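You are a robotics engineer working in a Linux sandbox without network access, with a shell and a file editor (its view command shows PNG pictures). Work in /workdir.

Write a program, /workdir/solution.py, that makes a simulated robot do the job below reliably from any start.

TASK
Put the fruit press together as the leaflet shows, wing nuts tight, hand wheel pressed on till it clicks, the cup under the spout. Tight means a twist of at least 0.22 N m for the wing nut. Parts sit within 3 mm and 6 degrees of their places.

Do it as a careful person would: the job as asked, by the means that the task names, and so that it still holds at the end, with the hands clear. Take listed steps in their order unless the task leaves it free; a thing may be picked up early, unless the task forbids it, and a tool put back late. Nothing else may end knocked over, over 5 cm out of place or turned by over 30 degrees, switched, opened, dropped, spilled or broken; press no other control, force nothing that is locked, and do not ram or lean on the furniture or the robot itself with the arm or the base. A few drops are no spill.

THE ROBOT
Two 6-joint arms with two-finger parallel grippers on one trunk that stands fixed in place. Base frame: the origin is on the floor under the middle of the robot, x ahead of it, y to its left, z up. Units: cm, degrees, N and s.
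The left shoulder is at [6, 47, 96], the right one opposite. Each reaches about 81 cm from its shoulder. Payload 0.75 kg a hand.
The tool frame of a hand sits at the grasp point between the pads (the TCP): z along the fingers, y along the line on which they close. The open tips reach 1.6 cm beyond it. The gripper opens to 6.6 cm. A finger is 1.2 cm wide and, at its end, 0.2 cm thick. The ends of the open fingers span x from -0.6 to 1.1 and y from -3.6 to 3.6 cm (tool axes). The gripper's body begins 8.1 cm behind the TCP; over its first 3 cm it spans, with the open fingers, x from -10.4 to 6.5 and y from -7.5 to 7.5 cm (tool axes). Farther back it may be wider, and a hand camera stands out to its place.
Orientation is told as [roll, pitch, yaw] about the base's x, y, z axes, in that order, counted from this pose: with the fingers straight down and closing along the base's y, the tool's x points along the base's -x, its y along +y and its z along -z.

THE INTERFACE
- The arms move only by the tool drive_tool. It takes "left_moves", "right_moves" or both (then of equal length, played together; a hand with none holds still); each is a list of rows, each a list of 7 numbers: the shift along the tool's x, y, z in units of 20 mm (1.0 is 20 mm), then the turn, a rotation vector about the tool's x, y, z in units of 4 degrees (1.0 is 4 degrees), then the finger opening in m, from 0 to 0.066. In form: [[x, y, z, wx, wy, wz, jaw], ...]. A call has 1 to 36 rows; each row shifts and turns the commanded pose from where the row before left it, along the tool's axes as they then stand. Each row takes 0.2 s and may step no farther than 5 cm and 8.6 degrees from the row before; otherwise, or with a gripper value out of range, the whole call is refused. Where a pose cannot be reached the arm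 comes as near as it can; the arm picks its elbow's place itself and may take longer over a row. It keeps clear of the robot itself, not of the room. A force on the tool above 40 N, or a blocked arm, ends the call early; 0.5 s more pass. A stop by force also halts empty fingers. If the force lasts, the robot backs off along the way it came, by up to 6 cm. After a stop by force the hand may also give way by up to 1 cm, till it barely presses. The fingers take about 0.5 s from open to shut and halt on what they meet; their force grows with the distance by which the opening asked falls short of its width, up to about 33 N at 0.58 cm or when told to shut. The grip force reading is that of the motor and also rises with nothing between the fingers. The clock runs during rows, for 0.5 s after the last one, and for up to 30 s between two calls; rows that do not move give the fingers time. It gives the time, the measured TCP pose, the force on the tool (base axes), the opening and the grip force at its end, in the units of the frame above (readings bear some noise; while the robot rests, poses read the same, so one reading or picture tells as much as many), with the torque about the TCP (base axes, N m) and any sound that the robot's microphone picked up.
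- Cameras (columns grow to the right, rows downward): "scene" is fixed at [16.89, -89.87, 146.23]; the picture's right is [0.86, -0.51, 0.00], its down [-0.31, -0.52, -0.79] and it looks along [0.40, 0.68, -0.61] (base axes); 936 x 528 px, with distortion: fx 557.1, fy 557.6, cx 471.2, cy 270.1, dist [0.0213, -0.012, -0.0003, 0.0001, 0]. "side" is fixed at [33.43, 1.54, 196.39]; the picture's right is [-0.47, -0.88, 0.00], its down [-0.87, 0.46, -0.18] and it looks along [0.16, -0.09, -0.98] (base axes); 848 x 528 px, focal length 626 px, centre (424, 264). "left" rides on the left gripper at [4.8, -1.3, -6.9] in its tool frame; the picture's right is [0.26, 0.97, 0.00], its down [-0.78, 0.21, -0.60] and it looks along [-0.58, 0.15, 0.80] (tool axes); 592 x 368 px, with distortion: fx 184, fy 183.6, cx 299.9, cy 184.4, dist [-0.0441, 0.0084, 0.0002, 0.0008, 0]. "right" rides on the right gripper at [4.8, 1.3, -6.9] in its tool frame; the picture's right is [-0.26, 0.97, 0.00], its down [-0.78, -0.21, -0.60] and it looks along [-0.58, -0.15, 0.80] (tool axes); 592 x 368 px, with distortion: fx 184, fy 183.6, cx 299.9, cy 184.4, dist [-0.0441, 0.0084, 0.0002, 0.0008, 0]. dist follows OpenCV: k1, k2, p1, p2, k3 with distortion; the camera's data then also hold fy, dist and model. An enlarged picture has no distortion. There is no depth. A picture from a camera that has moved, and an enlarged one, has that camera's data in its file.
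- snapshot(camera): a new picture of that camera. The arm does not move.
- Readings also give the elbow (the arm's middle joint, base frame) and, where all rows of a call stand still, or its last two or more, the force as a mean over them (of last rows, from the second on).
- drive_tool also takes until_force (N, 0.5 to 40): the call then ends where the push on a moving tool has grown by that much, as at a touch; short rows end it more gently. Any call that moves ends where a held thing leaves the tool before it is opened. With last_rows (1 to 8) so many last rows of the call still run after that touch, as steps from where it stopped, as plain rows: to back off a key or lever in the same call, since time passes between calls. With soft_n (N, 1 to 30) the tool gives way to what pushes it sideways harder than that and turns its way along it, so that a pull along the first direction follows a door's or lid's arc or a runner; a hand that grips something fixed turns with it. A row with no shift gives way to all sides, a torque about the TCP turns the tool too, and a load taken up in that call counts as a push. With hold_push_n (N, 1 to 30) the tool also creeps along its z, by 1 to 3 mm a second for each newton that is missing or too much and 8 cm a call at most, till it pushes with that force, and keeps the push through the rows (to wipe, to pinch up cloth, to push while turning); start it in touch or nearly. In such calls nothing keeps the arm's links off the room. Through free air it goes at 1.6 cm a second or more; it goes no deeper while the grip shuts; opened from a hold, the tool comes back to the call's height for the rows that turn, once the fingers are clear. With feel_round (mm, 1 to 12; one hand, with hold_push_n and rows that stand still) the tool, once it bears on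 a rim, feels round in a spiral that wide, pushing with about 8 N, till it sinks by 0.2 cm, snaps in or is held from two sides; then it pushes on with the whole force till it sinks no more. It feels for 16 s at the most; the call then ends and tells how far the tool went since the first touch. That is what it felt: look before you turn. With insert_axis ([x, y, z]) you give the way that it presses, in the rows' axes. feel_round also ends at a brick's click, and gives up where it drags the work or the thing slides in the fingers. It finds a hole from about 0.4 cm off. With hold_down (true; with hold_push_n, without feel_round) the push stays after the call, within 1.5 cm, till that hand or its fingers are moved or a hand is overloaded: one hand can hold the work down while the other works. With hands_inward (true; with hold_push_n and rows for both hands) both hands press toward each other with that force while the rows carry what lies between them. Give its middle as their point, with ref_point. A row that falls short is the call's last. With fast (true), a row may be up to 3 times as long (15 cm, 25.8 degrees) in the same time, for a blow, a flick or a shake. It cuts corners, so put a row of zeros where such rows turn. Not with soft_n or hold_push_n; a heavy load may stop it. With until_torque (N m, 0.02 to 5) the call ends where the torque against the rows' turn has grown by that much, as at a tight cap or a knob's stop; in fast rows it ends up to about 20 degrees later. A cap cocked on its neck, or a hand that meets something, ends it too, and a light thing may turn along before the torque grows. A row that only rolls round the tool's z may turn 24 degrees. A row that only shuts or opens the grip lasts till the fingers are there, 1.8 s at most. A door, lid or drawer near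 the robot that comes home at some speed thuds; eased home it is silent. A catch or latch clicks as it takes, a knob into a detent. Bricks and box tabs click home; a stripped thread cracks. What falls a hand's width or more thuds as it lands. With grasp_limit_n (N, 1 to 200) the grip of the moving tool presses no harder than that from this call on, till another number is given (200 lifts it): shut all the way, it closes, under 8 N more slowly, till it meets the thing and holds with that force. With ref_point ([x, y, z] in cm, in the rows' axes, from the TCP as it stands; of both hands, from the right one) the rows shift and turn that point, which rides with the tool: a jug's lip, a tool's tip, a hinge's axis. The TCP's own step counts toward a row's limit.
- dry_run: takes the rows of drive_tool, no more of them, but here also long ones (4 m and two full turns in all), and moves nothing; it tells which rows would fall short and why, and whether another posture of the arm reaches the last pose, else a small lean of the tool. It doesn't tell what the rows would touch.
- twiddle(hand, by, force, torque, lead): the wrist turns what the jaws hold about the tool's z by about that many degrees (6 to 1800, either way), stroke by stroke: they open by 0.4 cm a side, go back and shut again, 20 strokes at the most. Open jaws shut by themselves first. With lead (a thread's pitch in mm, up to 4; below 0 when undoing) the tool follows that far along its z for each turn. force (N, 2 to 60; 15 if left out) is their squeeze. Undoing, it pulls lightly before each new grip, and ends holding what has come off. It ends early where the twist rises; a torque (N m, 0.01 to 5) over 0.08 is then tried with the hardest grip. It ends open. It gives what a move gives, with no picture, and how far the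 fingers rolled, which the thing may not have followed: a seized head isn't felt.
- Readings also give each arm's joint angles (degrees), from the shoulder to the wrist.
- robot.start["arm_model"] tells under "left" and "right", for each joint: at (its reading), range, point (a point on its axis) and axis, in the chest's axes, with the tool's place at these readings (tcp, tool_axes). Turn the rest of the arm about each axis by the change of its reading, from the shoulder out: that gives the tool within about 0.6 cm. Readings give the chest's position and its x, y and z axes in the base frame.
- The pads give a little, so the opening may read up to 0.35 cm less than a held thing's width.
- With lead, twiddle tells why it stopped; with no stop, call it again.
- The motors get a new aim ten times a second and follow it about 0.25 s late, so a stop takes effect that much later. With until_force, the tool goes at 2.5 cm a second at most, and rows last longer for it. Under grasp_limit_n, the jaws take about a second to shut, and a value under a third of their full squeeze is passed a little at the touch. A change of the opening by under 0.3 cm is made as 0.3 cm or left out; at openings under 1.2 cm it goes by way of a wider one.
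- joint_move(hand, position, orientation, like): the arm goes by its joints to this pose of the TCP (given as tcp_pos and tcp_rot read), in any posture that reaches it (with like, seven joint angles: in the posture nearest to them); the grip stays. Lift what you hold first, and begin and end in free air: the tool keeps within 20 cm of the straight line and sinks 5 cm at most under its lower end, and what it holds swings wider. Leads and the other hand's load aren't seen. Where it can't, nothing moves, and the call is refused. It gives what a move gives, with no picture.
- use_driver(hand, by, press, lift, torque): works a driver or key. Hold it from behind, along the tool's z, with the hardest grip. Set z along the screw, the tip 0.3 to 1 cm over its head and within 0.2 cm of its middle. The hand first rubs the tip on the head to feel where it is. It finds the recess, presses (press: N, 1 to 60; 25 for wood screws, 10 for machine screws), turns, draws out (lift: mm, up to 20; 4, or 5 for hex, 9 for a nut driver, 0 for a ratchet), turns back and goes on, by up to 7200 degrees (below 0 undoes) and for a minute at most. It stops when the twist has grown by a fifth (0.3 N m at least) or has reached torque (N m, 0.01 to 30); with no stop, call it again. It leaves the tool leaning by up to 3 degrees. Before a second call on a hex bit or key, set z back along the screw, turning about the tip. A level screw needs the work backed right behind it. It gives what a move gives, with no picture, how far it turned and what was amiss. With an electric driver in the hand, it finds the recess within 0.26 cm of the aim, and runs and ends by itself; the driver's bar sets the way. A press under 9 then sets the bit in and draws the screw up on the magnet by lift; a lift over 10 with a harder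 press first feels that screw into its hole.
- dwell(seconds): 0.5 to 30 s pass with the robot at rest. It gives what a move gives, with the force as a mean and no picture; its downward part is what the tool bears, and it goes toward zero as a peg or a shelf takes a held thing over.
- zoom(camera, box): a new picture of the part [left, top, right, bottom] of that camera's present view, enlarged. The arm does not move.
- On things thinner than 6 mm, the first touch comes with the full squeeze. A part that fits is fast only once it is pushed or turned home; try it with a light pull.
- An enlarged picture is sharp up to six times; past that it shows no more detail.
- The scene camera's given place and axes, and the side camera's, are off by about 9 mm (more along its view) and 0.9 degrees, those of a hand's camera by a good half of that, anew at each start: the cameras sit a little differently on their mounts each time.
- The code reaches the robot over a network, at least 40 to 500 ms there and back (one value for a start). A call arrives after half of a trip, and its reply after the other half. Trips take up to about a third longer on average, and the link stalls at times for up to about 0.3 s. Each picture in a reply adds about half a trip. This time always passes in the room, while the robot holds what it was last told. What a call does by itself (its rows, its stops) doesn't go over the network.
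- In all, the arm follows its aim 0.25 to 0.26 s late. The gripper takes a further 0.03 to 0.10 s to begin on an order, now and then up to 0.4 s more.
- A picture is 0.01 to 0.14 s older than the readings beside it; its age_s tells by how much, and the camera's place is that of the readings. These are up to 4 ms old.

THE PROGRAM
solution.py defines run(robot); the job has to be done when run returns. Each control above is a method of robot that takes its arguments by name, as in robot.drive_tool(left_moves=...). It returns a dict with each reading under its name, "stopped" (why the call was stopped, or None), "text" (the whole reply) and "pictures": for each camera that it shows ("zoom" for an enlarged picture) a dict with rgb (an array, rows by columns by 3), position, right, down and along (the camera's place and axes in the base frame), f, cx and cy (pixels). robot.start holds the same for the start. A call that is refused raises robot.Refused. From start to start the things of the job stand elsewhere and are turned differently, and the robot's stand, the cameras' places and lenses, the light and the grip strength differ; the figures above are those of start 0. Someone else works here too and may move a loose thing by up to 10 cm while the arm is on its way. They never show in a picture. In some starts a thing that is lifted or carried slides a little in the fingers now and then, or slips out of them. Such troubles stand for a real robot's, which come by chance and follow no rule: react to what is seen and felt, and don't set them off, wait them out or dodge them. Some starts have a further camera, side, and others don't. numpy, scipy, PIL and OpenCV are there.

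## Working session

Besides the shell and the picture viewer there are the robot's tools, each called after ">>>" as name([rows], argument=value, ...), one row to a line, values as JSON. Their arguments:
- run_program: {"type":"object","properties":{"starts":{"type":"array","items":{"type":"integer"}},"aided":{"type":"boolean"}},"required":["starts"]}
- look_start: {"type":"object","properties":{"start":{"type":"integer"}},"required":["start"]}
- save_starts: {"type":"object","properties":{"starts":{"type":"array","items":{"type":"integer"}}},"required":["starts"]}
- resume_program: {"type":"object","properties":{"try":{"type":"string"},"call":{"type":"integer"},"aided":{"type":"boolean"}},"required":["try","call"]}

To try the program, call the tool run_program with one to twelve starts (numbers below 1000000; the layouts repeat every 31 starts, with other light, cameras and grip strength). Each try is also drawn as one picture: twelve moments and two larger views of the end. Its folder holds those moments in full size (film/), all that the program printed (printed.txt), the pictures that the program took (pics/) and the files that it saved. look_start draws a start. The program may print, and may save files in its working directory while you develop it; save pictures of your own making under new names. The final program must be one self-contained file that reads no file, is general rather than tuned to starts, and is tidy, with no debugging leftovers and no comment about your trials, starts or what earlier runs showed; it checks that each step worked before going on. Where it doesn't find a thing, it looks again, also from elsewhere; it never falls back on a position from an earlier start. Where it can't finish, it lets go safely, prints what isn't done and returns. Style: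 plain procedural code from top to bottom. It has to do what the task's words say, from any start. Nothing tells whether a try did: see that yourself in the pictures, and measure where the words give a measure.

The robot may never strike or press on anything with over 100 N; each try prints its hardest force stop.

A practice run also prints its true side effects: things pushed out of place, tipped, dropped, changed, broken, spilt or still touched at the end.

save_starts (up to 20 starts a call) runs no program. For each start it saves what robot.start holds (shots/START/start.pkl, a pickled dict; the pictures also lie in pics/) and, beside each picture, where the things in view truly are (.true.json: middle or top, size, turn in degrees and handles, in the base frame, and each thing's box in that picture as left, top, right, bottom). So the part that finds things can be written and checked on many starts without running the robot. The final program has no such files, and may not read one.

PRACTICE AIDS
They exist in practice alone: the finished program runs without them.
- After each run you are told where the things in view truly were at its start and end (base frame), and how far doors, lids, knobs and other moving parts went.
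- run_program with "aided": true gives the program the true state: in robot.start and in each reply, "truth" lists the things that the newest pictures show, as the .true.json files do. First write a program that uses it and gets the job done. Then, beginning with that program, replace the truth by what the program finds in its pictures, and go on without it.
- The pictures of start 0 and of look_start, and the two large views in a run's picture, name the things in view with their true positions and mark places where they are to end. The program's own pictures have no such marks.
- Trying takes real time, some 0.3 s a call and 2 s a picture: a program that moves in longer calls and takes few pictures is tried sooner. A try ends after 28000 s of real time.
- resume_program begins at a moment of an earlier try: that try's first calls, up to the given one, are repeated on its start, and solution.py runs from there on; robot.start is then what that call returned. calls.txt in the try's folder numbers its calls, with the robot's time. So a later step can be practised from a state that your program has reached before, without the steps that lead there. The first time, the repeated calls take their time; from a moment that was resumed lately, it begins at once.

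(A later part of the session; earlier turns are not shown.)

```bash
cd /workdir/dev/src; cat d_parts.py e_state.py
```

```text
# ---------------------------------------------------------------- the press and its parts

TABLE = 74.0
TRAY_FLOOR, POCKET_TOP, POCKET_RADIUS = 5.53, 7.45, 5.525
POST_Y, POST_TOP, COLUMN_TOP = 9.8, 20.12, 11.79
PAD_X, PAD_TOP = -12.19, 0.23
STAVE_LENGTH, SLEEVE_LENGTH, BEAM_LOW, BEAM_TOP, PIN_FOOT, PIN_TOP = 9.0, 6.0, 2.21, 3.54, 9.3, 10.6
RACK_SLOTS = [at(5.2 * k, 0, 0.8) for k in range(-2, 3)]
SIDEWAYS = pose(turns(0, 90))


def base_solids():
    solids = [drum(8.48, 5.28, TRAY_FLOOR, marked=False), drum(8.48, 5.28, 6.79, bore=8.07), circle(8.07, TRAY_FLOOR),
              drum(3.48, 0, PAD_TOP, PAD_X), box(PAD_X + 3.3, 0, -0.87, 0.87, 0, PAD_TOP),
              box(-11.16, -8.2, -1.05, 1.05, 5.28, TRAY_FLOOR)]
    for k in range(10):
        solids += [box(r, r + 0.29, -0.85, 0.85, TRAY_FLOOR, POCKET_TOP, at(yaw=18 + 36 * k)) for r in (4.61, 6.15)]
        solids += [prism([(5.4, -0.22), (6.28, -0.5), (6.28, 0.5), (5.4, 0.22)], TRAY_FLOOR, 7.4, at(yaw=36 * k))]
    for side in (1, -1):
        y = side * POST_Y
        solids += [drum(0.4, COLUMN_TOP, POST_TOP, 0, y), drum(1.29, 6.6, COLUMN_TOP, 0, y, r_top=1.09),
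                   box(-1.3, 1.3, y - 1.3, y + 1.3, 0.6, 6.6), box(-4.29, 4.29, y - 1.56, y + 1.56, 0, 0.6),
                   box(-11.16, -8.2, side * 1.05, side * 1.48, 5.28, 6.66)]
    return solids


def part(name, solids, colour, spots, rests=(np.eye(4),), swing=180):
    """spots show the part's colour and the halo beside them does not; rests are its ways to lie."""
    m = model(*solids, name=name, colour=colour, spots=np.array(spots, float), rests=rests, swing=swing)
    halo = np.vstack([m.spots + apply(at(yaw=a), X * r) for r in (1, 1.7, 2.6, 3.5) for a in range(0, 360, 30)])
    halo = halo[np.abs(distance(m, halo) - 1.1) < 0.4]
    m.halo = halo[np.random.default_rng(0).permutation(len(halo))[:16]]
    return m


def ring(r, z, n=8):
    return [(r * np.cos(a), r * np.sin(a), z) for a in (np.arange(n) + 0.5) * 2 * np.pi / n]


def rack_solids():
    return [box(-12.76, 12.76, -3.38, 3.38, 0, 0.75)] + [box(-12.76, 12.76, y, y + 0.84, 0.75, 2.53) for y in (0.63, -1.47)]


def stave_solid(place=np.eye(4)):
    return box(-1.35, 1.35, -0.47, 0.47, 0, STAVE_LENGTH, place)


WING = [(0.8, 0.0), (1.72, 0.85), (1.75, 2.07), (1.32, 2.22), (0.62, 1.1)]
BASE = part('base', base_solids(), 'green', ring(7.5, 6, 6) + [(0, 0, 5.5), (-10.5, 0, 6), (PAD_X - 2, 0, 0)] +
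            [(x, side * POST_Y, z) for side in (1, -1) for x, z in ((-3, 0), (3, 0), (0, 10))], swing=30)
LEAFLET = part('leaflet', [prism([(0, 0.7), (18, 0), (15, 26.6)], -21, 21, SIDEWAYS, marked=False),
                           line((0, -21, 0.7), (0, 21, 0.7)), line((15, -21, 26.6), (15, 21, 26.6)),
                           line((0, -21, 0.7), (15, -21, 26.6)), line((0, 21, 0.7), (15, 21, 26.6))],
               'pale', [(15 * s, y, 0.7 + 26 * s) for s in (0.03, 0.3, 0.6) for y in (-20, -10, 0, 10, 20)], swing=20)
RACK = part('rack', rack_solids(), 'slate', [(x, y, 0.7) for x in (-11, -4, 4, 11) for y in (-2.4, 2.4)])
FULL_RACK = part('rack', rack_solids() + [stave_solid(slot) for slot in RACK_SLOTS], 'slate', RACK.spots)
STAVE = part('stave', [stave_solid()], 'oak', [(0, 0, z) for z in (3, 4.5, 6, 7.5, 8.5)],
             (np.eye(4), at(0, 4.5, 0.5) @ SIDEWAYS, at(-4.5, 0, 1.4) @ pose(turns(1, 90))))
STRAINER = part('strainer', [drum(4.41, 0, 0.2), drum(0.79, 0.2, 3.0)], 'pale', ring(4, 0.2) + ring(2, 0.2, 4))
HOOP = part('hoop', [drum(6.6, 0, 1.5, bore=4.76)], 'pale', ring(5.7, 1.5, 12))
SLEEVE = part('sleeve', [drum(1.0, 0, SLEEVE_LENGTH, bore=0.44)], 'pale', ring(0.72, SLEEVE_LENGTH, 6),
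              (np.eye(4), at(0, 3, 1) @ SIDEWAYS))
YOKE = part('yoke', [box(-11.37, 11.37, -1.29, 1.29, BEAM_LOW, BEAM_TOP), drum(1.59, 2.18, 4.15), drum(4.47, 0, 0.5),
                     drum(0.63, 0.5, 8.92), drum(0.9, 8.92, PIN_FOOT), drum(0.47, PIN_FOOT, PIN_TOP),
                     circle(0.46, BEAM_TOP, POST_Y), circle(0.46, BEAM_TOP, -POST_Y)],
            'red', [(x, 0, 3) for x in (-10.8, -8, -5.5, -3, 3, 5.5, 8, 10.8)])
NUT = part('nut', [drum(0.84, 0, 1.1, bore=0.48)] + [prism(WING, -0.23, 0.23, at(yaw=a) @ SIDEWAYS) for a in (0, 180)],
           'brass', [(x, 0, z) for x, z in ((-1.4, 1.5), (-1, 0.8), (0, 0.5), (1, 0.8), (1.4, 1.5))],
           (at(0, 0.9, 0.84) @ SIDEWAYS, np.eye(4), at(z=2.22) @ pose(turns(0, 180))))
WHEEL = part('wheel', [drum(4.43, 0.52, 1.2, bore=3.69), drum(1.28, 0, 2.72)] +
             [box(1.2, 3.7, -0.33, 0.33, 0.7, 1.1, at(yaw=90 * k)) for k in range(4)],
             'red', ring(4.06, 0.86, 12) + [(0, 0, 2)])
CUP = part('cup', [drum(2.59, 0, 3.8, bore=2.4), drum(2.5, 0, 0.2, marked=False)], 'enamel', ring(1.2, 3, 6),
           (np.eye(4), at(0, 1.9, 2.59) @ SIDEWAYS))

# ---------------------------------------------------------------- the robot's own shape


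def finger(side, opening):
    def section(x0, x1, y0, y1, z):
        return [(x, side * (opening / 2 + y), z) for x, y in ((x0, y0), (x1, y0), (x1, y1), (x0, y1))]

    tip, knee = section(-0.11, 0.85, -0.03, 0.18, 1.59), section(-1.98, 2.0, 0.47, 2.32, -3.8)
    root, foot = section(-2.6, 3.0, 0.5, 2.9, -4.9), section(-2.0, 2.5, 0.5, 3.0, -7.8)
    return [loft(tip, knee, marked=False), loft(knee, root, marked=False), loft(root, foot, marked=False),
            line(tip[0], tip[1]), line(tip[0], knee[0]), line(tip[2], knee[2])]


@lru_cache(maxsize=None)
def fingers(opening):
    return model(*finger(1, opening), *finger(-1, opening))


PALM = model(*[box(*size, marked=False) for size in (
    (-2, 2, -7.7, 7.7, -10.4, -7.8), (-3.7, 3.6, -3, 3, -10.6, -8.1), (-2.7, 2.7, -2.9, 2.9, -22, -10.5))])
MOUNT = model(box(-12.2, -6, -2.3, 2.3, -14.8, -9.6, marked=False), box(-6, -3, -2, 2, -14.5, -11.5, marked=False))
LENS = model(box(3, 6.6, -2.5, 2.5, -9.6, -7.2, marked=False))
FORE = model(drum(3.5, 0, FOREARM + 1, marked=False), drum(5.5, -2, 15, marked=False))
UPPER = model(drum(5.5, 0, UPPER_ARM + 2, marked=False))
TRUNK = model(box(-20, 19, -62, 62, 60, 84, marked=False), box(-8, 8, -6, 6, 84, 170, marked=False))
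TABLE_TOP = model(box(-25, 47, -68, 68, -5, 0, marked=False))
WALL = model(box(-70, 60, 69, 80, -10, 80, marked=False))


# ---------------------------------------------------------------- what is known of the room
# One Kalman filter holds the errors of the cameras' mounts, of the arms' readings and of every thing's pose.

world = Record()
JOINT_ERROR = [0.7, 0.7, 0.7, 2.0, 2.0, 2.0]
JOINT_SLACK = np.array([0.06, 0.08, 0.08, 0.25, 0.25, 0.25])
STANDING = [1.5, 1.5, 0.02, 0.1, 0.1, 8.0]


def reserve(sigma):
    slot = slice(len(world.x), len(world.x) + len(sigma))
    world.x = np.r_[world.x, np.zeros(len(sigma))]
    world.P = np.pad(world.P, (0, len(sigma)))
    world.P[slot, slot] = np.diag(np.square(sigma))
    return slot


def new_thing(kind, T, sigma, hand=None):
    thing = Record(kind=kind, slot=reserve(np.zeros(6)), seated=False)
    reseat(thing, T, sigma, hand)
    return thing


def reseat(thing, T, sigma, hand=None):
    """Start the thing's estimate afresh; T and sigma are in the room's axes, or in the tool's of a hand."""
    thing.T, thing.hand = T, hand
    world.x[thing.slot] = world.P[thing.slot] = world.P[:, thing.slot] = 0
    world.P[thing.slot, thing.slot] = np.diag(np.square(sigma))


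def true_joints(arm, stance=None):
    return (stance[arm.name][0] if stance else arm.q) + world.x[arm.error] + world.x[arm.slack]


def tool_pose(arm, stance=None):
    return shifted(forward(arm, true_joints(arm, stance)), world.x[arm.stand])


def own_pose(thing):
    return nudged(thing.T, world.x[thing.slot])


def place(thing, stance=None):
    return tool_pose(thing.hand, stance) @ own_pose(thing) if thing.hand else own_pose(thing)


def sway(thing, centre, stance=None):
    """How a point fixed to the thing is nudged by each number of the filter."""
    J = np.zeros((6, len(world.x)))
    own, carrier = np.eye(6), np.eye(4)
    if thing.hand:
        arm, carrier = thing.hand, tool_pose(thing.hand, stance)
        J[:, arm.error] = J[:, arm.slack] = about(jacobian(arm, true_joints(arm, stance)), centre - carrier[:3, 3])
        J[:3, arm.stand] = np.eye(3)
        own = np.kron(np.eye(2), carrier[:3, :3])
    J[:, thing.slot] = about(own, centre - apply(carrier, own_pose(thing)[:3, 3]))
    return J


def about(nudges, lever):
    return np.vstack([nudges[:3] + np.radians(np.cross(nudges[3:].T, lever)).T, nudges[3:]])


def loosen(arm, travel):
    """The play in the joints is known less well the farther they have moved."""
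    kept = np.exp(-(travel + 0.2 * travel.max()) / 25)
    world.x[arm.slack] *= kept
    world.P[arm.slack] *= kept[:, None]
    world.P[:, arm.slack] *= kept
    world.P[arm.slack, arm.slack] += np.diag(JOINT_SLACK ** 2 * (1 - kept ** 2))


def arm_shapes(arm, q, opening):
    upper, fore, tool = [shifted(T, world.x[arm.stand]) for T in links(arm, q)]
    return [(fingers(round(opening, 1)), tool), (PALM, tool), (MOUNT, tool), (LENS, tool), (FORE, fore), (UPPER, upper)]


def shapes_of(things, stance=None):
    return [(thing.kind, place(thing, stance)) for thing in things]


def camera_pose(picture):
    axes = np.array([picture['right'], picture['down'], picture['along']]).T
    return pose(Rotation.from_matrix(axes).as_matrix(), picture['position'])


def set_up(robot):
    start = robot.start
    world.robot, world.x, world.P = robot, np.zeros(0), np.zeros((0, 0))
    world.arms, world.cameras, world.things, world.random = [], [], [], np.random.default_rng(0)
    for name, side in (('right', 1), ('left', -1)):
        shoulder = np.add(start['chest position'], start['arm_model'][name]['point'][1])
        arm = Record(name=name, mirror=np.array([side, 1, 1, side, 1, side]), shoulder=shoulder, held=None, bias=np.zeros(6),
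                     error=reserve(JOINT_ERROR), slack=reserve(JOINT_SLACK), stand=reserve([0.25, 0.25, 0.25]))
        arm.q, arm.opening, arm.jaw = read_joints(arm, start), start[name + '_finger_gap'], 6.6
        arm.fingers = new_thing(None, np.eye(4), [0.03, 0.03, 0.03, 0.1, 0.1, 0.1], arm)
        world.arms.append(arm)
    for name, picture in start['pictures'].items():
        arm = next((arm for arm in world.arms if arm.name == name), None)
        if arm:
            mount = inverse(forward(arm, arm.q)) @ camera_pose(picture)
            camera = arm.camera = new_thing(None, mount, [0.35, 0.35, 0.35, 0.4, 0.4, 0.4], arm)
        else:
            camera = new_thing(None, camera_pose(picture), [0.8, 0.8, 0.8, 0.7, 0.7, 0.7])
        camera.name, camera.lens = name, lens_of(picture)
        world.cameras.append(camera)


def lens_of(picture):
    return Record(f=np.array([picture['f'], picture.get('fy', picture['f'])]), size=np.array(picture['rgb'].shape[1::-1]),
                  centre=np.array([picture['cx'], picture['cy']]) - 0.5, dist=picture.get('dist'))
```

```bash
cd /workdir/dev/src; cat f_vision.py g_search.py
```

```text
# ---------------------------------------------------------------- fitting models to pictures

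def present_stance():
    return {arm.name: (arm.q, arm.opening) for arm in world.arms}


def make_view(camera, picture):
    """The picture as brightness and two colour contrasts, with the robot's stance when it was taken."""
    mix = np.array([[1 / 3, 1 / 3, 1 / 3], [1.5, -1.5, 0], [0, 1, -1]], np.float32)
    image = cv2.GaussianBlur(cv2.transform(np.log(picture['rgb'].astype(np.float32) + 16), mix), (0, 0), 0.8)
    return Record(camera=camera, lens=lens_of(picture), image=image, stance=present_stance(), maps={})


def project(lens, points):
    """Pixels of points in the camera's frame."""
    xy = points[..., :2] / np.maximum(points[..., 2:], 0.3)
    if lens.dist is not None:
        k1, k2, p1, p2, _ = lens.dist
        x, y = xy[..., 0], xy[..., 1]
        r2 = np.minimum(x * x + y * y, 9)
        g = 1 + k1 * r2 + k2 * r2 * r2
        xy = np.stack([x * g + 2 * p1 * x * y + p2 * (r2 + 2 * x * x), y * g + p1 * (r2 + 2 * y * y) + 2 * p2 * x * y], -1)
    return xy * lens.f + lens.centre


def in_picture(lens, points):
    uv = project(lens, points)
    return np.all((uv > 3) & (uv < lens.size - 4), -1) & (points[..., 2] > 1)


def sample(image, uv):
    uv = uv.astype(np.float32)
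    return cv2.remap(image, uv[..., 0], uv[..., 1], cv2.INTER_LINEAR)


def screens(camera, stance, but=None):
    """All that may stand in the camera's line of sight."""
    shapes = shapes_of([thing for thing in world.things if thing is not but], stance)
    for arm in world.arms:
        own = arm_shapes(arm, true_joints(arm, stance), stance[arm.name][1])
        shapes += own[but is arm.fingers:1 if camera.hand is arm else None]
    return shapes


def visible_marks(thing, camera, lens, stance, most=350):
    """Points and directions, in the room, of the thing's marks that the camera sees."""
    kind = thing.kind or fingers(round(stance[thing.hand.name][1], 2))
    T, C = place(thing, stance), place(camera, stance)
    eye = apply(inverse(T), C[:3, 3])
    points = seen_from(kind.marks, eye)
    k = np.nonzero(in_picture(lens, apply(inverse(C) @ T, points)))[0][:3 * most]
    k = k[~blocks(kind, eye, points[k])]
    k = k[~hidden_by(screens(camera, stance, thing), C[:3, 3], apply(T, points[k]))][:most]
    return apply(T, points[k]), kind.marks[k, 3:6] @ T[:3, :3].T


def grain(view, level):
    """Edge strength times twice the edge's direction, smoothed to that level of a pyramid."""
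    if ('grain', level) not in view.maps:
        if level:
            field = cv2.pyrDown(grain(view, level - 1)) * 1.6
        else:
            gx, gy = cv2.Sobel(view.image, cv2.CV_32F, 1, 0) / 4, cv2.Sobel(view.image, cv2.CV_32F, 0, 1) / 4
            xx, xy, yy = (gx * gx).sum(2), (gx * gy).sum(2), (gy * gy).sum(2)
            field = np.dstack([yy - xx, -2 * xy]) / (xx + yy + 0.02)[..., None]
        view.maps['grain', level] = field
    return view.maps['grain', level]


def grain_match(view, level, uv, along):
    field = sample(grain(view, level), uv / 2 ** level)
    x, y = along[..., 0], along[..., 1]
    return field[..., 0] * (x * x - y * y) + field[..., 1] * 2 * x * y


def lock_on(view, uv, along, G, S, spread):
    """The likeliest nudge within the covariance S that lays the marks on edges; G takes nudges to pixels."""
    values, vectors = np.linalg.eigh(S)
    root = vectors * np.sqrt(np.maximum(values, 0))
    pixels = (G[:120] @ root).reshape(-1, 6)
    kept, width = np.zeros((1, 6)), 1.3
    while width * spread > 0.8:
        tries = kept[world.random.integers(len(kept), size=1200)] + width * world.random.normal(size=(1200, 6))
        tries[:len(kept)] = kept
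        level = int(np.clip(np.log2(width * spread / 2.5), 0, 4))
        moved = uv[:120] + (tries @ pixels.T).reshape(len(tries), -1, 2)
        score = grain_match(view, level, moved, along[:120]).mean(1) - 0.004 * np.sum(tries ** 2, 1)
        kept, width = tries[np.argsort(-score)[:20]], width * 0.5
    return root @ kept[0]


def nearest_edges(view, uv, along, reach):
    """How far across each mark the best edge within reach lies, and how clear that edge is."""
    step = max(1.0, reach / 8)
    s = np.arange(-np.ceil(reach / step) - 2, np.ceil(reach / step) + 3) * step
    across = uv[:, None] + s[:, None] * np.c_[-along[:, 1], along[:, 0]][:, None]
    profile = sum(sample(view.image, across + k * along[:, None]) for k in (-1.5, 0, 1.5)) / 3
    slope = norm(profile[:, 2:] - profile[:, :-2])
    inner = slope[:, 1:-1]
    peaks = (inner >= slope[:, :-2]) & (inner > slope[:, 2:]) & (inner > 0.05)
    merit = np.where(peaks, np.sqrt(inner) * np.exp(-(s[2:-2] / reach) ** 2), 0)
    i, j = np.arange(len(uv)), merit.argmax(1)
    a, b, c = slope[i, j], slope[i, j + 1], slope[i, j + 2]
    return s[j + 2] + step * 0.5 * (a - c) / np.minimum(a - 2 * b + c, -1e-6), peaks[i, j] * np.minimum(b / 0.2, 1)


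def measure(thing, view):
    """Fit the thing's model to the view. The result is the nudge of the thing against the camera."""
    points, directions = visible_marks(thing, view.camera, view.lens, view.stance)
    if len(points) < 15:
        return None
    centre, into = points.mean(0), inverse(place(view.camera, view.stance))
    J = sway(thing, centre, view.stance) - sway(view.camera, centre, view.stance)
    S = J @ world.P @ J.T + 1e-8 * np.eye(6)
    scale = view.lens.f[0] / np.median(apply(into, points)[:, 2])
    noise = np.hypot(0.45, 0.015 * scale)

    def linearise(nudge):
        R = rot(nudge[3:])
        levers = (points - centre) @ R.T
        local = apply(into, centre + nudge[:3] + levers)
        uv = project(view.lens, local)
        G = np.stack([project(view.lens, local + 0.01 * axis) - uv for axis in into[:3, :3].T], -1) / 0.01
        along = unit(np.einsum('nij,nj->ni', G, directions @ R.T))
        return uv, along, np.concatenate([G, np.radians(np.cross(levers[:, None], G))], -1)

    uv, along, G = linearise(np.zeros(6))
    spread = np.sqrt(np.einsum('nij,jk,nik->', G, S, G) / len(G) / 2)
    nudge = lock_on(view, uv, along, G, S, spread)
    for reach in np.array([8, 6, 5, 4, 4]) * noise:
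        uv, along, G = linearise(nudge)
        offset, clear = nearest_edges(view, uv, along, reach)
        A = G[:, 1] * along[:, :1] - G[:, 0] * along[:, 1:]
        weight = clear / (1 + (3 * offset / reach) ** 2) ** 2
        weight *= min(0.3, 25 / max(weight.sum(), 1)) / noise ** 2
        H = A.T @ (A * weight[:, None])
        gain = np.linalg.inv(np.eye(6) + H @ S)
        pull = gain @ (A.T @ (weight * (offset + A @ nudge)))
        nudge = S @ pull
    agrees = (clear > 0) & (np.abs(offset) < 2 * noise)
    return Record(J=J, pull=pull, firmness=gain @ H, nudge=nudge, surprise=np.sqrt(nudge @ pull), count=len(points),
                  quality=np.mean(agrees * np.clip(2 * grain_match(view, 0, uv[None], along)[0] + 0.5, 0, 1)))


def believe(fit):
    PJ = world.P @ fit.J.T
    world.x = world.x + PJ @ fit.pull
    world.P = world.P - PJ @ fit.firmness @ PJ.T
    world.P = (world.P + world.P.T) / 2


# ---------------------------------------------------------------- finding things on the table

TABLE_COLOUR = [5.0, 0.28, 0.33]
COLOURS = {'green': ([-1.1, -0.9, -0.15], [0.6, 0.3, 0.2]), 'slate': ([-1.0, -0.5, -0.5], [0.4, 0.15, 0.15]),
           'red': ([-0.3, 1.0, -0.25], [0.5, 0.4, 0.2]), 'brass': ([-0.4, 0.0, 0.7], [0.6, 0.2, 0.3]),
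           'oak': ([-0.6, 0.3, 0.36], [0.4, 0.15, 0.25]), 'pale': ([0.35, -0.27, -0.32], [0.4, 0.1, 0.1]),
           'enamel': ([-0.2, -0.25, -0.3], [0.6, 0.1, 0.12])}
WORK_AREA = np.array([[22.0, -70.0], [92.0, 72.0]])
CELL = 6


def open_sight(view, height):
    """Where, on a coarse grid of the picture, the camera sees down to that height, and the points it sees there."""
    C, lens = place(view.camera, view.stance), view.lens
    uv = np.stack(np.meshgrid(*[np.arange(0, n, CELL, dtype=float) for n in lens.size]), -1)
    xy = (uv - lens.centre) / lens.f
    for _ in range(3):
        xy += (uv - project(lens, np.dstack([xy, np.ones(xy.shape[:2])]))) / lens.f
    rays = np.dstack([xy, np.ones(xy.shape[:2])]) @ C[:3, :3].T
    points = C[:3, 3] + rays * (height - C[2, 3]) / np.minimum(rays[..., 2:], -1e-3)
    sight = np.all((points[..., :2] > WORK_AREA[0] - 10) & (points[..., :2] < WORK_AREA[1] + 10), -1)
    sight[sight] = ~hidden_by(screens(view.camera, view.stance), C[:3, 3], points[sight])
    return sight, points


def likeness(view, colour, level):
    """How near each pixel comes to the colour, which is told against that of the table."""
    if 'table' not in view.maps:
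        sight, points = open_sight(view, TABLE)
        sight &= (np.abs(points[..., 0] - 58) < 20) & (np.abs(points[..., 1]) < 55)
        view.maps['table'] = np.median(view.image[::CELL, ::CELL][sight], 0) if sight.sum() > 150 else TABLE_COLOUR
    if (colour, level) not in view.maps:
        mean, spread = np.array(COLOURS[colour], np.float32)
        view.maps[colour, level] = cv2.pyrDown(likeness(view, colour, level - 1)) if level else np.exp(
            -0.5 * np.sum(((view.image - np.float32(view.maps['table']) - mean) / spread) ** 2, -1))
    return view.maps[colour, level]


def evidence(kind, tries, views, sights, blur, marks):
    """How well the kind's colour and edges show at each of the poses tried, over all views that see it."""
    total, weight = np.zeros(len(tries)), np.full(len(tries), 0.6)
    for view, sight in zip(views, sights):
        T = inverse(place(view.camera, view.stance)) @ tries
        k = np.nonzero(sample(cv2.dilate(sight, np.ones((9, 9))), project(view.lens, T[None, :, :3, 3]) / CELL)[0])[0]
        if not len(k):
            continue
        R, t = np.swapaxes(T[k, :3, :3], 1, 2), T[k, None, :3, 3]
        level = int(np.clip(np.log2(blur * view.lens.f[0] / max(np.median(t[..., 2]), 5)), 0, 4))
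        uv, halo = project(view.lens, kind.spots @ R + t), project(view.lens, kind.halo @ R + t)
        seen, like = sample(sight, uv / CELL), likeness(view, kind.colour, level)
        score = np.mean(seen * (sample(like, uv / 2 ** level) - sample(like, halo / 2 ** level).mean(1, keepdims=True)), 1)
        if marks:
            points = seen_from(kind.marks[:marks], -np.einsum('kij,kj->ki', R, t[:, 0])) @ R + t
            uv = project(view.lens, points)
            along = unit(project(view.lens, points + 0.05 * kind.marks[:marks, 3:6] @ R) - uv)
            score += 2 * seen.mean(1) * grain_match(view, level, uv, along).mean(1)
        total[k] += score
        weight[k] += seen.mean(1)
    for thing in world.things:
        if thing.kind is kind:
            total[distance(kind, apply(inverse(place(thing)), tries[:, :3, :3] @ kind.middle + tries[:, :3, 3])) < 0.9] = 0
    return total / weight


def laid(kind, states):
    """Poses on the table for rows of x, y, yaw and the number of the way to lie."""
    places = pose(turns(2, states[:, 2]), np.c_[states[:, :2], np.full(len(states), TABLE)])
    return places @ np.array(kind.rests)[states[:, 3].astype(int)]


def search(kind, views, area=WORK_AREA, ways=1):
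    """The likeliest poses of the kind within the area, best first, each with its score."""
    height = TABLE + max(apply(kind.rests[0], kind.spots)[:, 2].mean() - 1, 0.1)
    sights = [open_sight(view, height)[0].astype(np.float32) for view in views]
    n = int(np.clip(np.prod(area[1] - area[0]) * 2, 4000, 20000))
    states = np.c_[world.random.uniform(*area, (n, 2)), world.random.uniform(-kind.swing, kind.swing, n), world.random.integers(ways, size=n)]
    scores = evidence(kind, laid(kind, states), views, sights, 0.7, 0)
    for keep, blur, turn in ((40, 1.0, 1), (24, 0.7, 0.4), (16, 0.5, 0.15), (10, 0.3, 0.08), (6, 0.15, 0.04), (6, 0.1, 0.02)):
        states = np.repeat(states[peaks(states, scores, keep)], 50, 0)
        change = world.random.normal(size=(len(states), 3)) * [blur, blur, turn * kind.swing * min(4 / kind.radius, 1) ** 0.5]
        change *= world.random.uniform(0, 1.3, (len(states), 1))
        change[::50] = 0
        states[:, :3] += change
        scores = evidence(kind, laid(kind, states), views, sights, blur, 100 if kind.radius < 10 else 250)
    best = peaks(states, scores, 3, 3.5)
    return list(zip(laid(kind, states[best]), scores[best]))


def peaks(states, scores, count, apart=1.5):
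    scores, best = scores.copy(), []
    while len(best) < count and scores.max() > -np.inf:
        best.append(scores.argmax())
        scores[(norm(states[:, :2] - states[best[-1], :2]) < apart) & (states[:, 3] == states[best[-1], 3])] = -np.inf
    return best
```

```bash
cd /workdir/dev/src; cat h_plan.py i_motion.py
```

```text
# ---------------------------------------------------------------- choosing grips and ways

PARK = np.array([0.0, -40, 110, 0, 70, 0])
NEUTRAL = np.array([0.0, 0, 90, 0, 0, 0])
PAD_X_OFFSET = 0.38
TIGHT, ROOMY = 0.12, 1.8


def grips(point, width, tilts, azimuth=0.0, depth=0.8, cost=0.0, spare=1.4, floor=-9.0):
    """Tool poses in a part's frame that close along its y (turned by azimuth), with the camera below or above."""
    found = []
    for tilt in tilts:
        for side in (0, 180):
            R = turns(2, azimuth) @ turns(1, 180 - tilt) @ turns(2, side)
            T = pose(R, point - R @ [PAD_X_OFFSET, 0, depth])
            T[2, 3] += max(floor - apply(T, [(-0.11, 0, 1.6), (0.85, 0, 1.6)])[:, 2].min(), 0)
            found.append(Record(T=T, width=width, opening=min(width + spare, 6.6), cost=cost + abs(tilt) / 45))
    return found


TILTS = (0, 12, 24, 33, 42, 50, 58, 66, 74, 82, 90)
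ROUND = [at(yaw=a) for a in range(0, 360, 12)]
HALVES = [at(), at(yaw=180)]
STRAINER.alike, STRAINER.grips = ROUND, grips([0, 0, 2.25], 1.58, TILTS[:9], depth=0.9, spare=2)
HOOP.alike, HOOP.grips = ROUND, grips([0, 5.68, 0.7], 1.84, range(-56, 57, 8), depth=1.05, floor=0.35)
WHEEL.alike = [at(yaw=a) for a in range(0, 360, 90)]
WHEEL.grips = [g for a in range(0, 90, 10) for g in grips([0, 0, 2.1], 2.56, TILTS[:8], a, 1.0, spare=2)]
CUP.alike, CUP.grips = ROUND, grips([0, 0, 2.2], 5.18, TILTS[2:9], depth=0.9)
SLEEVE.alike = ROUND + [at(z=SLEEVE_LENGTH) @ pose(turns(0, 180)) @ T for T in ROUND]
SLEEVE.grips = grips([0, 0, 4.8], 2.0, TILTS, depth=0.7, spare=2)
YOKE.alike = HALVES
YOKE.grips = [g for a in range(0, 180, 15) for g in grips([0, 0, 7.8], 1.26, TILTS[4:], a, 0.7, spare=2.4) +
              grips([0, 0, 10.0], 0.94, TILTS[-2:], a, 0.9, 2, 2.4)]
STAVE.alike = HALVES + [at(z=STAVE_LENGTH) @ pose(turns(0, 180)) @ T for T in HALVES]
STAVE.grips = (grips([0, 0, 7.8], 1.0, TILTS, depth=0.6) + grips([-0.8, 0, 8.3], 1.0, TILTS[1:], depth=1.0, cost=1) +
               grips([0, 0, 8.0], 2.8, TILTS, 90, 0.9, 0.5, 1.0) + grips([0, 0, 8.5], 2.8, TILTS[2:], 90, 1.2, 1.2, 0.9))
NUT.alike = HALVES
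NUT.grips = grips([0, 0, 1.5], 3.4, TILTS[2:], 90, 1.15, spare=1.6)


def spot(places, path, costs=0.0):
    """Where a part stands or is to stand: equally good poses, and the shifts that lead out of there."""
    places = np.array(places)
    return Record(places=places, path=np.array(path, float), costs=costs + np.zeros(len(places)), known={})


def resting_spot(kind, T):
    return spot([T @ S for S in kind.alike], [Z * 1.2, Z * 3.2])


def room():
    T = at(*place(world.base)[:2, 3], TABLE)
    return [(TABLE_TOP, T), (WALL, T), (TRUNK, np.eye(4))]


def strain(arm, q):
    """How awkward postures are; infinite for those that the arm can't take."""
    q = q - world.x[arm.error]
    cost = (np.maximum(42 - q[..., 2], 0) / 8 + np.maximum(28 - np.abs(q[..., 4]), 0) / 8 + (q[..., 3] / 100) ** 2 +
            (q[..., 5] / 130) ** 2 + np.maximum(q[..., 4] - 105, 0) / 8)
    return np.where(allowed(q) & (np.abs(q[..., 4]) > 5), cost, np.inf)


def joints_for(arm, T, near=NEUTRAL):
    return backward(arm, shifted(T, -world.x[arm.stand]), near)


def tool_at(arm, q):
    return shifted(forward(arm, q), world.x[arm.stand])


def room_left(arm, q, opening, others):
    """The clearance of the fingers, or that of the rest of the arm less what it needs on top."""
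    shapes = arm_shapes(arm, q, opening)
    if abs(q[4]) > 70 and clearance(shapes[2:3], scenery(shapes[4:5]), 1.0) < 0.5:
        return -1.0
    least = clearance(shapes[1:5], others, 1.5) - 0.5
    return clearance(shapes[:1], others, least) if least > 0 else least


def stance_at(thing, where, arm, grip):
    """The best posture in which the arm has that grip on the thing at the spot and can get away, or None."""
    key = arm.name, id(grip)
    if key not in where.known:
        around = shapes_of([t for t in world.things if t is not thing and not t.hand]) + room()
        others, best = scenery(around), None
        tools, Q, costs = reaches(where, arm, grip)
        for k in np.argsort(costs)[:16]:
            if costs[k] >= (best.cost - 0.3 if best else np.inf):
                break
            least = room_left(arm, Q[k], grip.opening, others)
            for shift in where.path:
                if least > TIGHT:
                    least = min(least, room_left(arm, joints_for(arm, shifted(tools[k], shift), Q[k]), grip.width, others))
            if least <= TIGHT:
                continue
            everything = scenery(around + [(thing.kind, where.places[k])])
            for way in (-tools[k][:3, 2], unit(Z - tools[k][:3, 2]), Z):
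                back = joints_for(arm, shifted(tools[k], np.outer([0, 1.5, 3, 4.5], way)), Q[k])
                tight = least if allowed(back - world.x[arm.error]).all() and np.abs(back - Q[k]).max() < 35 else 0
                for q in back:
                    if tight > TIGHT:
                        tight = min(tight, room_left(arm, q, grip.opening, everything) + 0.1)
                cost = costs[k] + 3 * (1 - tight) ** 2
                if tight > TIGHT and (not best or cost < best.cost - 0.2):
                    best = Record(cost=cost, q=Q[k], index=k, way=way * 4.5, spot=where)
                if tight > min(least - 0.1, 0.5):
                    break
        where.known[key] = best
    return where.known[key]


def reaches(where, arm, grip):
    """Tool poses, postures and their costs for each of the spot's poses."""
    key = 'reach', arm.name, id(grip)
    if key not in where.known:
        tools = where.places @ grip.T
        Q = joints_for(arm, tools)
        costs = where.costs + strain(arm, Q)
        if costs.min() < np.inf:
            out = joints_for(arm, shifted(tools, where.path[-1]), Q)
            costs[~allowed(out - world.x[arm.error]) | (np.abs(out - Q).max(1) > 60)] = np.inf
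        where.known[key] = tools, Q, costs
    return where.known[key]


def best_move(thing, source, target, arms=None, limit=np.inf):
    """The arm and grip that best take the thing from one spot to the other, or None."""
    bounds = [(grip.cost + reaches(source, arm, grip)[2].min() + reaches(target, arm, grip)[2].min(), arm, grip)
              for arm in arms or world.arms for grip in thing.kind.grips]
    best = None
    for bound, arm, grip in sorted(bounds, key=lambda b: b[0]):
        if bound >= (best.cost - 0.5 if best else limit):
            break
        put = stance_at(thing, target, arm, grip)
        take = put and stance_at(thing, source, arm, grip)
        if take and (not best or grip.cost + take.cost + put.cost < best.cost):
            best = Record(cost=grip.cost + take.cost + put.cost, thing=thing, arm=arm, grip=grip, take=take, put=put)
    return best


def free_spots(thing):
    """Empty places on the table within reach of both arms, the handiest first."""
    kind, press = thing.kind, place(world.base)[:3, 3]
    others = scenery(shapes_of([t for t in world.things if t is not thing and not t.hand]))
    grid = np.array([(x, y, TABLE) for x in np.arange(press[0] - 22, press[0] + 16, 1.5) for y in np.arange(-24, 25, 1.5)])
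    far = np.max([norm(grid - arm.shoulder) for arm in world.arms], 0)
    rest = kind.rests[0]
    turned = [0] if len(kind.alike) >= len(ROUND) else range(0, 360 if kind is NUT else 180, 30)
    found = []
    for p in grid[np.argsort(far)[:np.sum(far < 76)]]:
        for yaw in turned:
            T = at(*p, yaw) @ rest
            if any(norm(p - U[:3, 3]) < 4 and abs(wrap(yaw - a)) < 20 for U, a in found):
                continue
            if clearance([(kind, T)], others, 1.1) > 1:
                found.append((T, yaw))
                yield resting_spot(kind, T)


def plan_moves(thing, target):
    """One move that takes the thing to the target, or two by way of a free place on the table."""
    source = resting_spot(thing.kind, place(thing))
    direct = best_move(thing, source, target)
    best, cost = ([direct], direct.cost) if direct else ([], np.inf)
    if cost > 11:
        for tried, stop in enumerate(free_spots(thing)):
            second = best_move(thing, stop, target, limit=cost - 5)
            first = second and best_move(thing, source, stop, limit=cost - 4 - second.cost)
            if first and first.cost + second.cost + 4 < cost:
                best, cost = [first, second], first.cost + second.cost + 4
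            if tried > (8 if best else 80):
                break
    return best


def moving_shapes(arm, q):
    shapes = arm_shapes(arm, q, arm.opening)
    return shapes[:5] + ([(arm.held.kind, tool_at(arm, q) @ own_pose(arm.held))] if arm.held else [])


def hindrances(arm):
    other = world.arms[arm is world.arms[0]]
    return scenery(shapes_of([t for t in world.things if t is not arm.held]) + room() +
                   arm_shapes(other, true_joints(other), other.opening))


def raised(arm, q, height):
    """The posture with the tool at least that high, drawn in as far as the arm's length calls for."""
    T = tool_at(arm, q)
    T[2, 3] = max(T[2, 3], height)
    wrist = T[:3, 3] - T[:3, 2] * HAND - arm.shoulder
    excess = norm(wrist[:2]) - np.sqrt(max(59.0 ** 2 - wrist[2] ** 2, 100))
    T[:2, 3] -= unit(wrist[:2]) * max(excess, 0)
    return joints_for(arm, T, q)


def open_air(arm, start, others):
    """The nearest posture well clear of everything that the tool can go to in a straight line."""
    T, least = tool_at(arm, start), clearance(moving_shapes(arm, start), others, ROOMY)
    inward = unit((arm.shoulder - T[:3, 3]) * [1, 1, 0])
    ways = [Z, -T[:3, 2], Z - T[:3, 2], 3 * Z + inward, Z + inward] + [apply(at(yaw=a), inward + Z / 2) for a in range(0, 360, 40)]
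    best, cost = start, 12 * (ROOMY - least)
    for way in ways:
        q, worst = start, least
        for length in np.arange(1.0, min(cost, 14)):
            last, q = q, joints_for(arm, shifted(T, unit(way) * length), q)
            room = clearance(moving_shapes(arm, q), others, ROOMY)
            worst = min(worst, room)
            if not allowed(q - world.x[arm.error]) or np.abs(q - last).max() > 25 or worst < min(least - 0.15, 0.5):
                break
            if length + 12 * (ROOMY - room) + 8 * (least - worst) < cost:
                best, cost = q, length + 12 * (ROOMY - room) + 8 * (least - worst)
    return best


def route(arm, start, goal, others):
    """Postures that lead from start to goal clear of everything, or None."""
    ends = [(tool_at(arm, q)[:3, 3], clearance(moving_shapes(arm, q), others, 2.0)) for q in (start, goal)]

    def passable(a, b, margin):
        steps = 2 + int(np.abs(b - a) @ [1.2, 1.2, 0.9, 0.4, 0.5, 0.2] / 2.5)
        for q in np.linspace(a, b, steps + 1)[1:][world.random.permutation(steps)]:
            tcp = tool_at(arm, q)[:3, 3]
            need = min([margin] + [least - 0.4 + 0.06 * margin * norm(tcp - p) for p, least in ends])
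            if not allowed(q - world.x[arm.error]) or clearance(moving_shapes(arm, q), others, margin) < need:
                return False
        return True

    ways = [[]] + [[raised(arm, start, z), raised(arm, goal, z)] for z in (88, 94, 100, 106, 112, 118)]
    for via in [PARK] + list((start + goal) / 2 + world.random.normal(size=(12, 6)) * 20 + [0, -25, 15, 0, 0, 0]):
        ways += [[raised(arm, start, z), via, raised(arm, goal, z)] for z in (0, 100, 112)]
    for margin in (2.5, 1.2):
        for way in ways:
            stops = [start] + way + [goal]
            if all(passable(a, b, margin) for a, b in zip(stops, stops[1:])):
                return [b for a, b in zip(stops, stops[1:]) if np.abs(b - a).max() > 0.01]
    return None


# ---------------------------------------------------------------- where the parts belong

def seats(kind, x, y, z, yaw=0.0):
    turned = ROUND if len(kind.alike) >= len(ROUND) or kind is NUT else HALVES
    return [place(world.base) @ at(x, y, z, yaw) @ S for S in turned]


def pocket_spot(k):
    a = 18 + 36 * k
    x, y = POCKET_RADIUS * np.cos(np.radians(a)), POCKET_RADIUS * np.sin(np.radians(a))
    return spot([T for up in (0.1, 0.8, 1.45) for T in seats(STAVE, x, y, TRAY_FLOOR + up, a + 90)],
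                [Z * 1.2, Z * 2.4], np.repeat([0, 1.2, 3], 2))


# ---------------------------------------------------------------- moving the arms
# The joints are soft: a command has to lead its joint by the sag and, the way it moves, by the friction.

class Setback(Exception):
    """A step that did not work and may be tried again."""


def call(control, **arguments):
    reply = getattr(world.robot, control)(**arguments)
    for arm in world.arms:
        q = read_joints(arm, reply)
        loosen(arm, np.abs(q - arm.q))
        arm.q, arm.opening = q, reply[arm.name + '_finger_gap']
    return reply


def sag_and_friction(arm, q):
    T = forward(arm, q)
    r = norm((T[:3, 3] - 14 * T[:3, 2] - arm.shoulder)[:2])
    return np.array([0, -0.024 * r, -0.7, 0, -0.15, 0]), np.array([0.25, 0.0145 * r, 0.45, 0.3, 0.35, 0.3])


def swing_to(arm, aim):
    """Go by the joints; this also makes the command known again after the robot has changed it."""
    aim = np.clip(aim, LOWEST - 1, HIGHEST + 1)
    T = forward(arm, aim)
    angles = Rotation.from_matrix(T[:3, :3] @ FINGERS_DOWN).as_euler('xyz', degrees=True)
    reply = call('joint_move', hand=arm.name, position=T[:3, 3].tolist(), orientation=angles.tolist(),
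                 like=np.insert(aim * arm.mirror, 2, 0).tolist())
    arm.aim = aim
    if reply['stopped']:
        relax(arm)
        raise Setback('the arm met something on its way')


def relax(arm):
    swing_to(arm, arm.q + sag_and_friction(arm, arm.q)[0])


def drive(arm, aims, **options):
    """Send the command through these postures, a row for each."""
    aims = np.clip(aims, LOWEST - 1, HIGHEST + 1)
    poses = forward(arm, np.vstack([arm.aim, aims]))
    rows = [[*step[:3, 3] / 2, *rotvec(step[:3, :3]) / 4, arm.jaw / 100] for step in inverse(poses[:-1]) @ poses[1:]]
    reply = call('drive_tool', **{arm.name + '_moves': np.array(rows).tolist()}, **options)
    arm.aim = arm.q if reply['stopped'] else aims[-1]
    return reply


def aims_for(arm, postures):
    """The commands that bring the joints through these true postures."""
    last = true_joints(arm)
    unseen, aims = last - arm.q - arm.bias, []
    lead = arm.aim - arm.q - arm.bias - sag_and_friction(arm, arm.q)[0]
    for q in postures:
        sag, friction = sag_and_friction(arm, q)
        lead = np.clip(lead + 4 * (q - last), -friction, friction)
        aims.append(q - unseen + sag + lead)
        last = q
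    return np.array(aims)


def run_up(arm, goal, way):
    """Draw back along way and come to the goal afresh, so that every joint's friction acts the same each time."""
    q = joints_for(arm, goal, true_joints(arm))
    back = joints_for(arm, shifted(goal, way), q) - q
    back = np.where(back < 0, -1, 1) * np.maximum(np.abs(back), 0.2)
    sag, friction = sag_and_friction(arm, q)
    aim, lead = q - true_joints(arm) + arm.q + sag + arm.bias, -np.sign(back) * friction
    drive(arm, [aim + back * share - lead for share in (0.7, 1, 1)] + [aim + back * share + lead for share in np.linspace(1, 0, 6)])


def learn(arm, miss, point):
    """Correct the commands for a miss of that point of the hand."""
    J = about(jacobian(arm, arm.q), point - tool_pose(arm)[:3, 3]) * np.array([[5], [5], [5], [1], [1], [1]])
    arm.bias = np.clip(arm.bias + np.linalg.solve(J.T @ J + 0.05 * np.eye(6), J.T @ (miss * [5, 5, 5, 1, 1, 1])), -3, 3)


def rest(arm):
    drive(arm, [arm.q + sag_and_friction(arm, arm.q)[0] + arm.bias] * 2)


def postures_to(arm, goals, pace):
    """Postures along straight lines through the tool poses, at most pace apart."""
    q, T, postures = true_joints(arm), tool_pose(arm), []
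    for goal in goals:
        step = gap(T, goal)
        n = 1 + int(max(norm(step[:3]) / pace, norm(step[3:]) / 4))
        for k in range(n):
            q = joints_for(arm, nudged(T, step * (k + 1) / n), q)
            postures.append(q)
        T = goal
    return postures


def follow(arm, postures):
    aims = aims_for(arm, postures)
    for some in np.array_split(aims, 1 + (len(aims) - 1) // 36):
        if drive(arm, some)['stopped']:
            raise Setback('the arm met something on its way')


def glide(arm, *goals, pace=0.5):
    follow(arm, postures_to(arm, goals, pace))


def set_jaws(arm, opening, **options):
    arm.jaw = opening
    drive(arm, [arm.q + sag_and_friction(arm, arm.q)[0] + arm.bias] * 3, **options)


def sweep(arm, stops):
    """Go through the postures by the joints, easing into and out of each."""
    postures = [true_joints(arm)]
    for stop in stops:
        path = np.linspace(postures[-1], stop, 41)
        steps = np.array([gap(A, B) for A, B in zip(forward(arm, path[:-1]), forward(arm, path[1:]))])
        length = np.r_[0, np.cumsum(np.max([norm(steps[:, :3]) / 4.2, norm(steps[:, 3:]) / 7.2, np.abs(np.diff(path, axis=0)).max(1) / 12], 0))]
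        n = int(length[-1]) + 3
        shares = np.cumsum(np.minimum(np.minimum(np.arange(n), np.arange(n)[::-1]) * 0.4 + 0.3, 1))
        postures += [path[0] + (stop - path[0]) * np.interp(s / shares[-1] * length[-1], length, np.linspace(0, 1, 41)) for s in shares]
    arm.bias = np.zeros(6)
    follow(arm, postures[1:])
    if np.abs(true_joints(arm) - stops[-1]).max() > 20:
        relax(arm)
        raise Setback('the arm took another posture')


def travel(arm, goal):
    """Take the arm out into the open, and on to the open air next to the goal."""
    others = hindrances(arm)
    start = open_air(arm, true_joints(arm), others)
    stops = route(arm, start, open_air(arm, goal, others), others)
    if stops is None:
        raise Setback('there is no free way for the arm')
    if np.abs(start - true_joints(arm)).max() > 0.01:
        glide(arm, tool_at(arm, start), pace=0.8)
    if stops:
        sweep(arm, stops)


def other_arm(arm):
    return world.arms[arm is world.arms[0]]


def park(arm):
    if np.abs(arm.q - PARK).max() > 5:
        travel(arm, PARK + world.x[arm.error])
```

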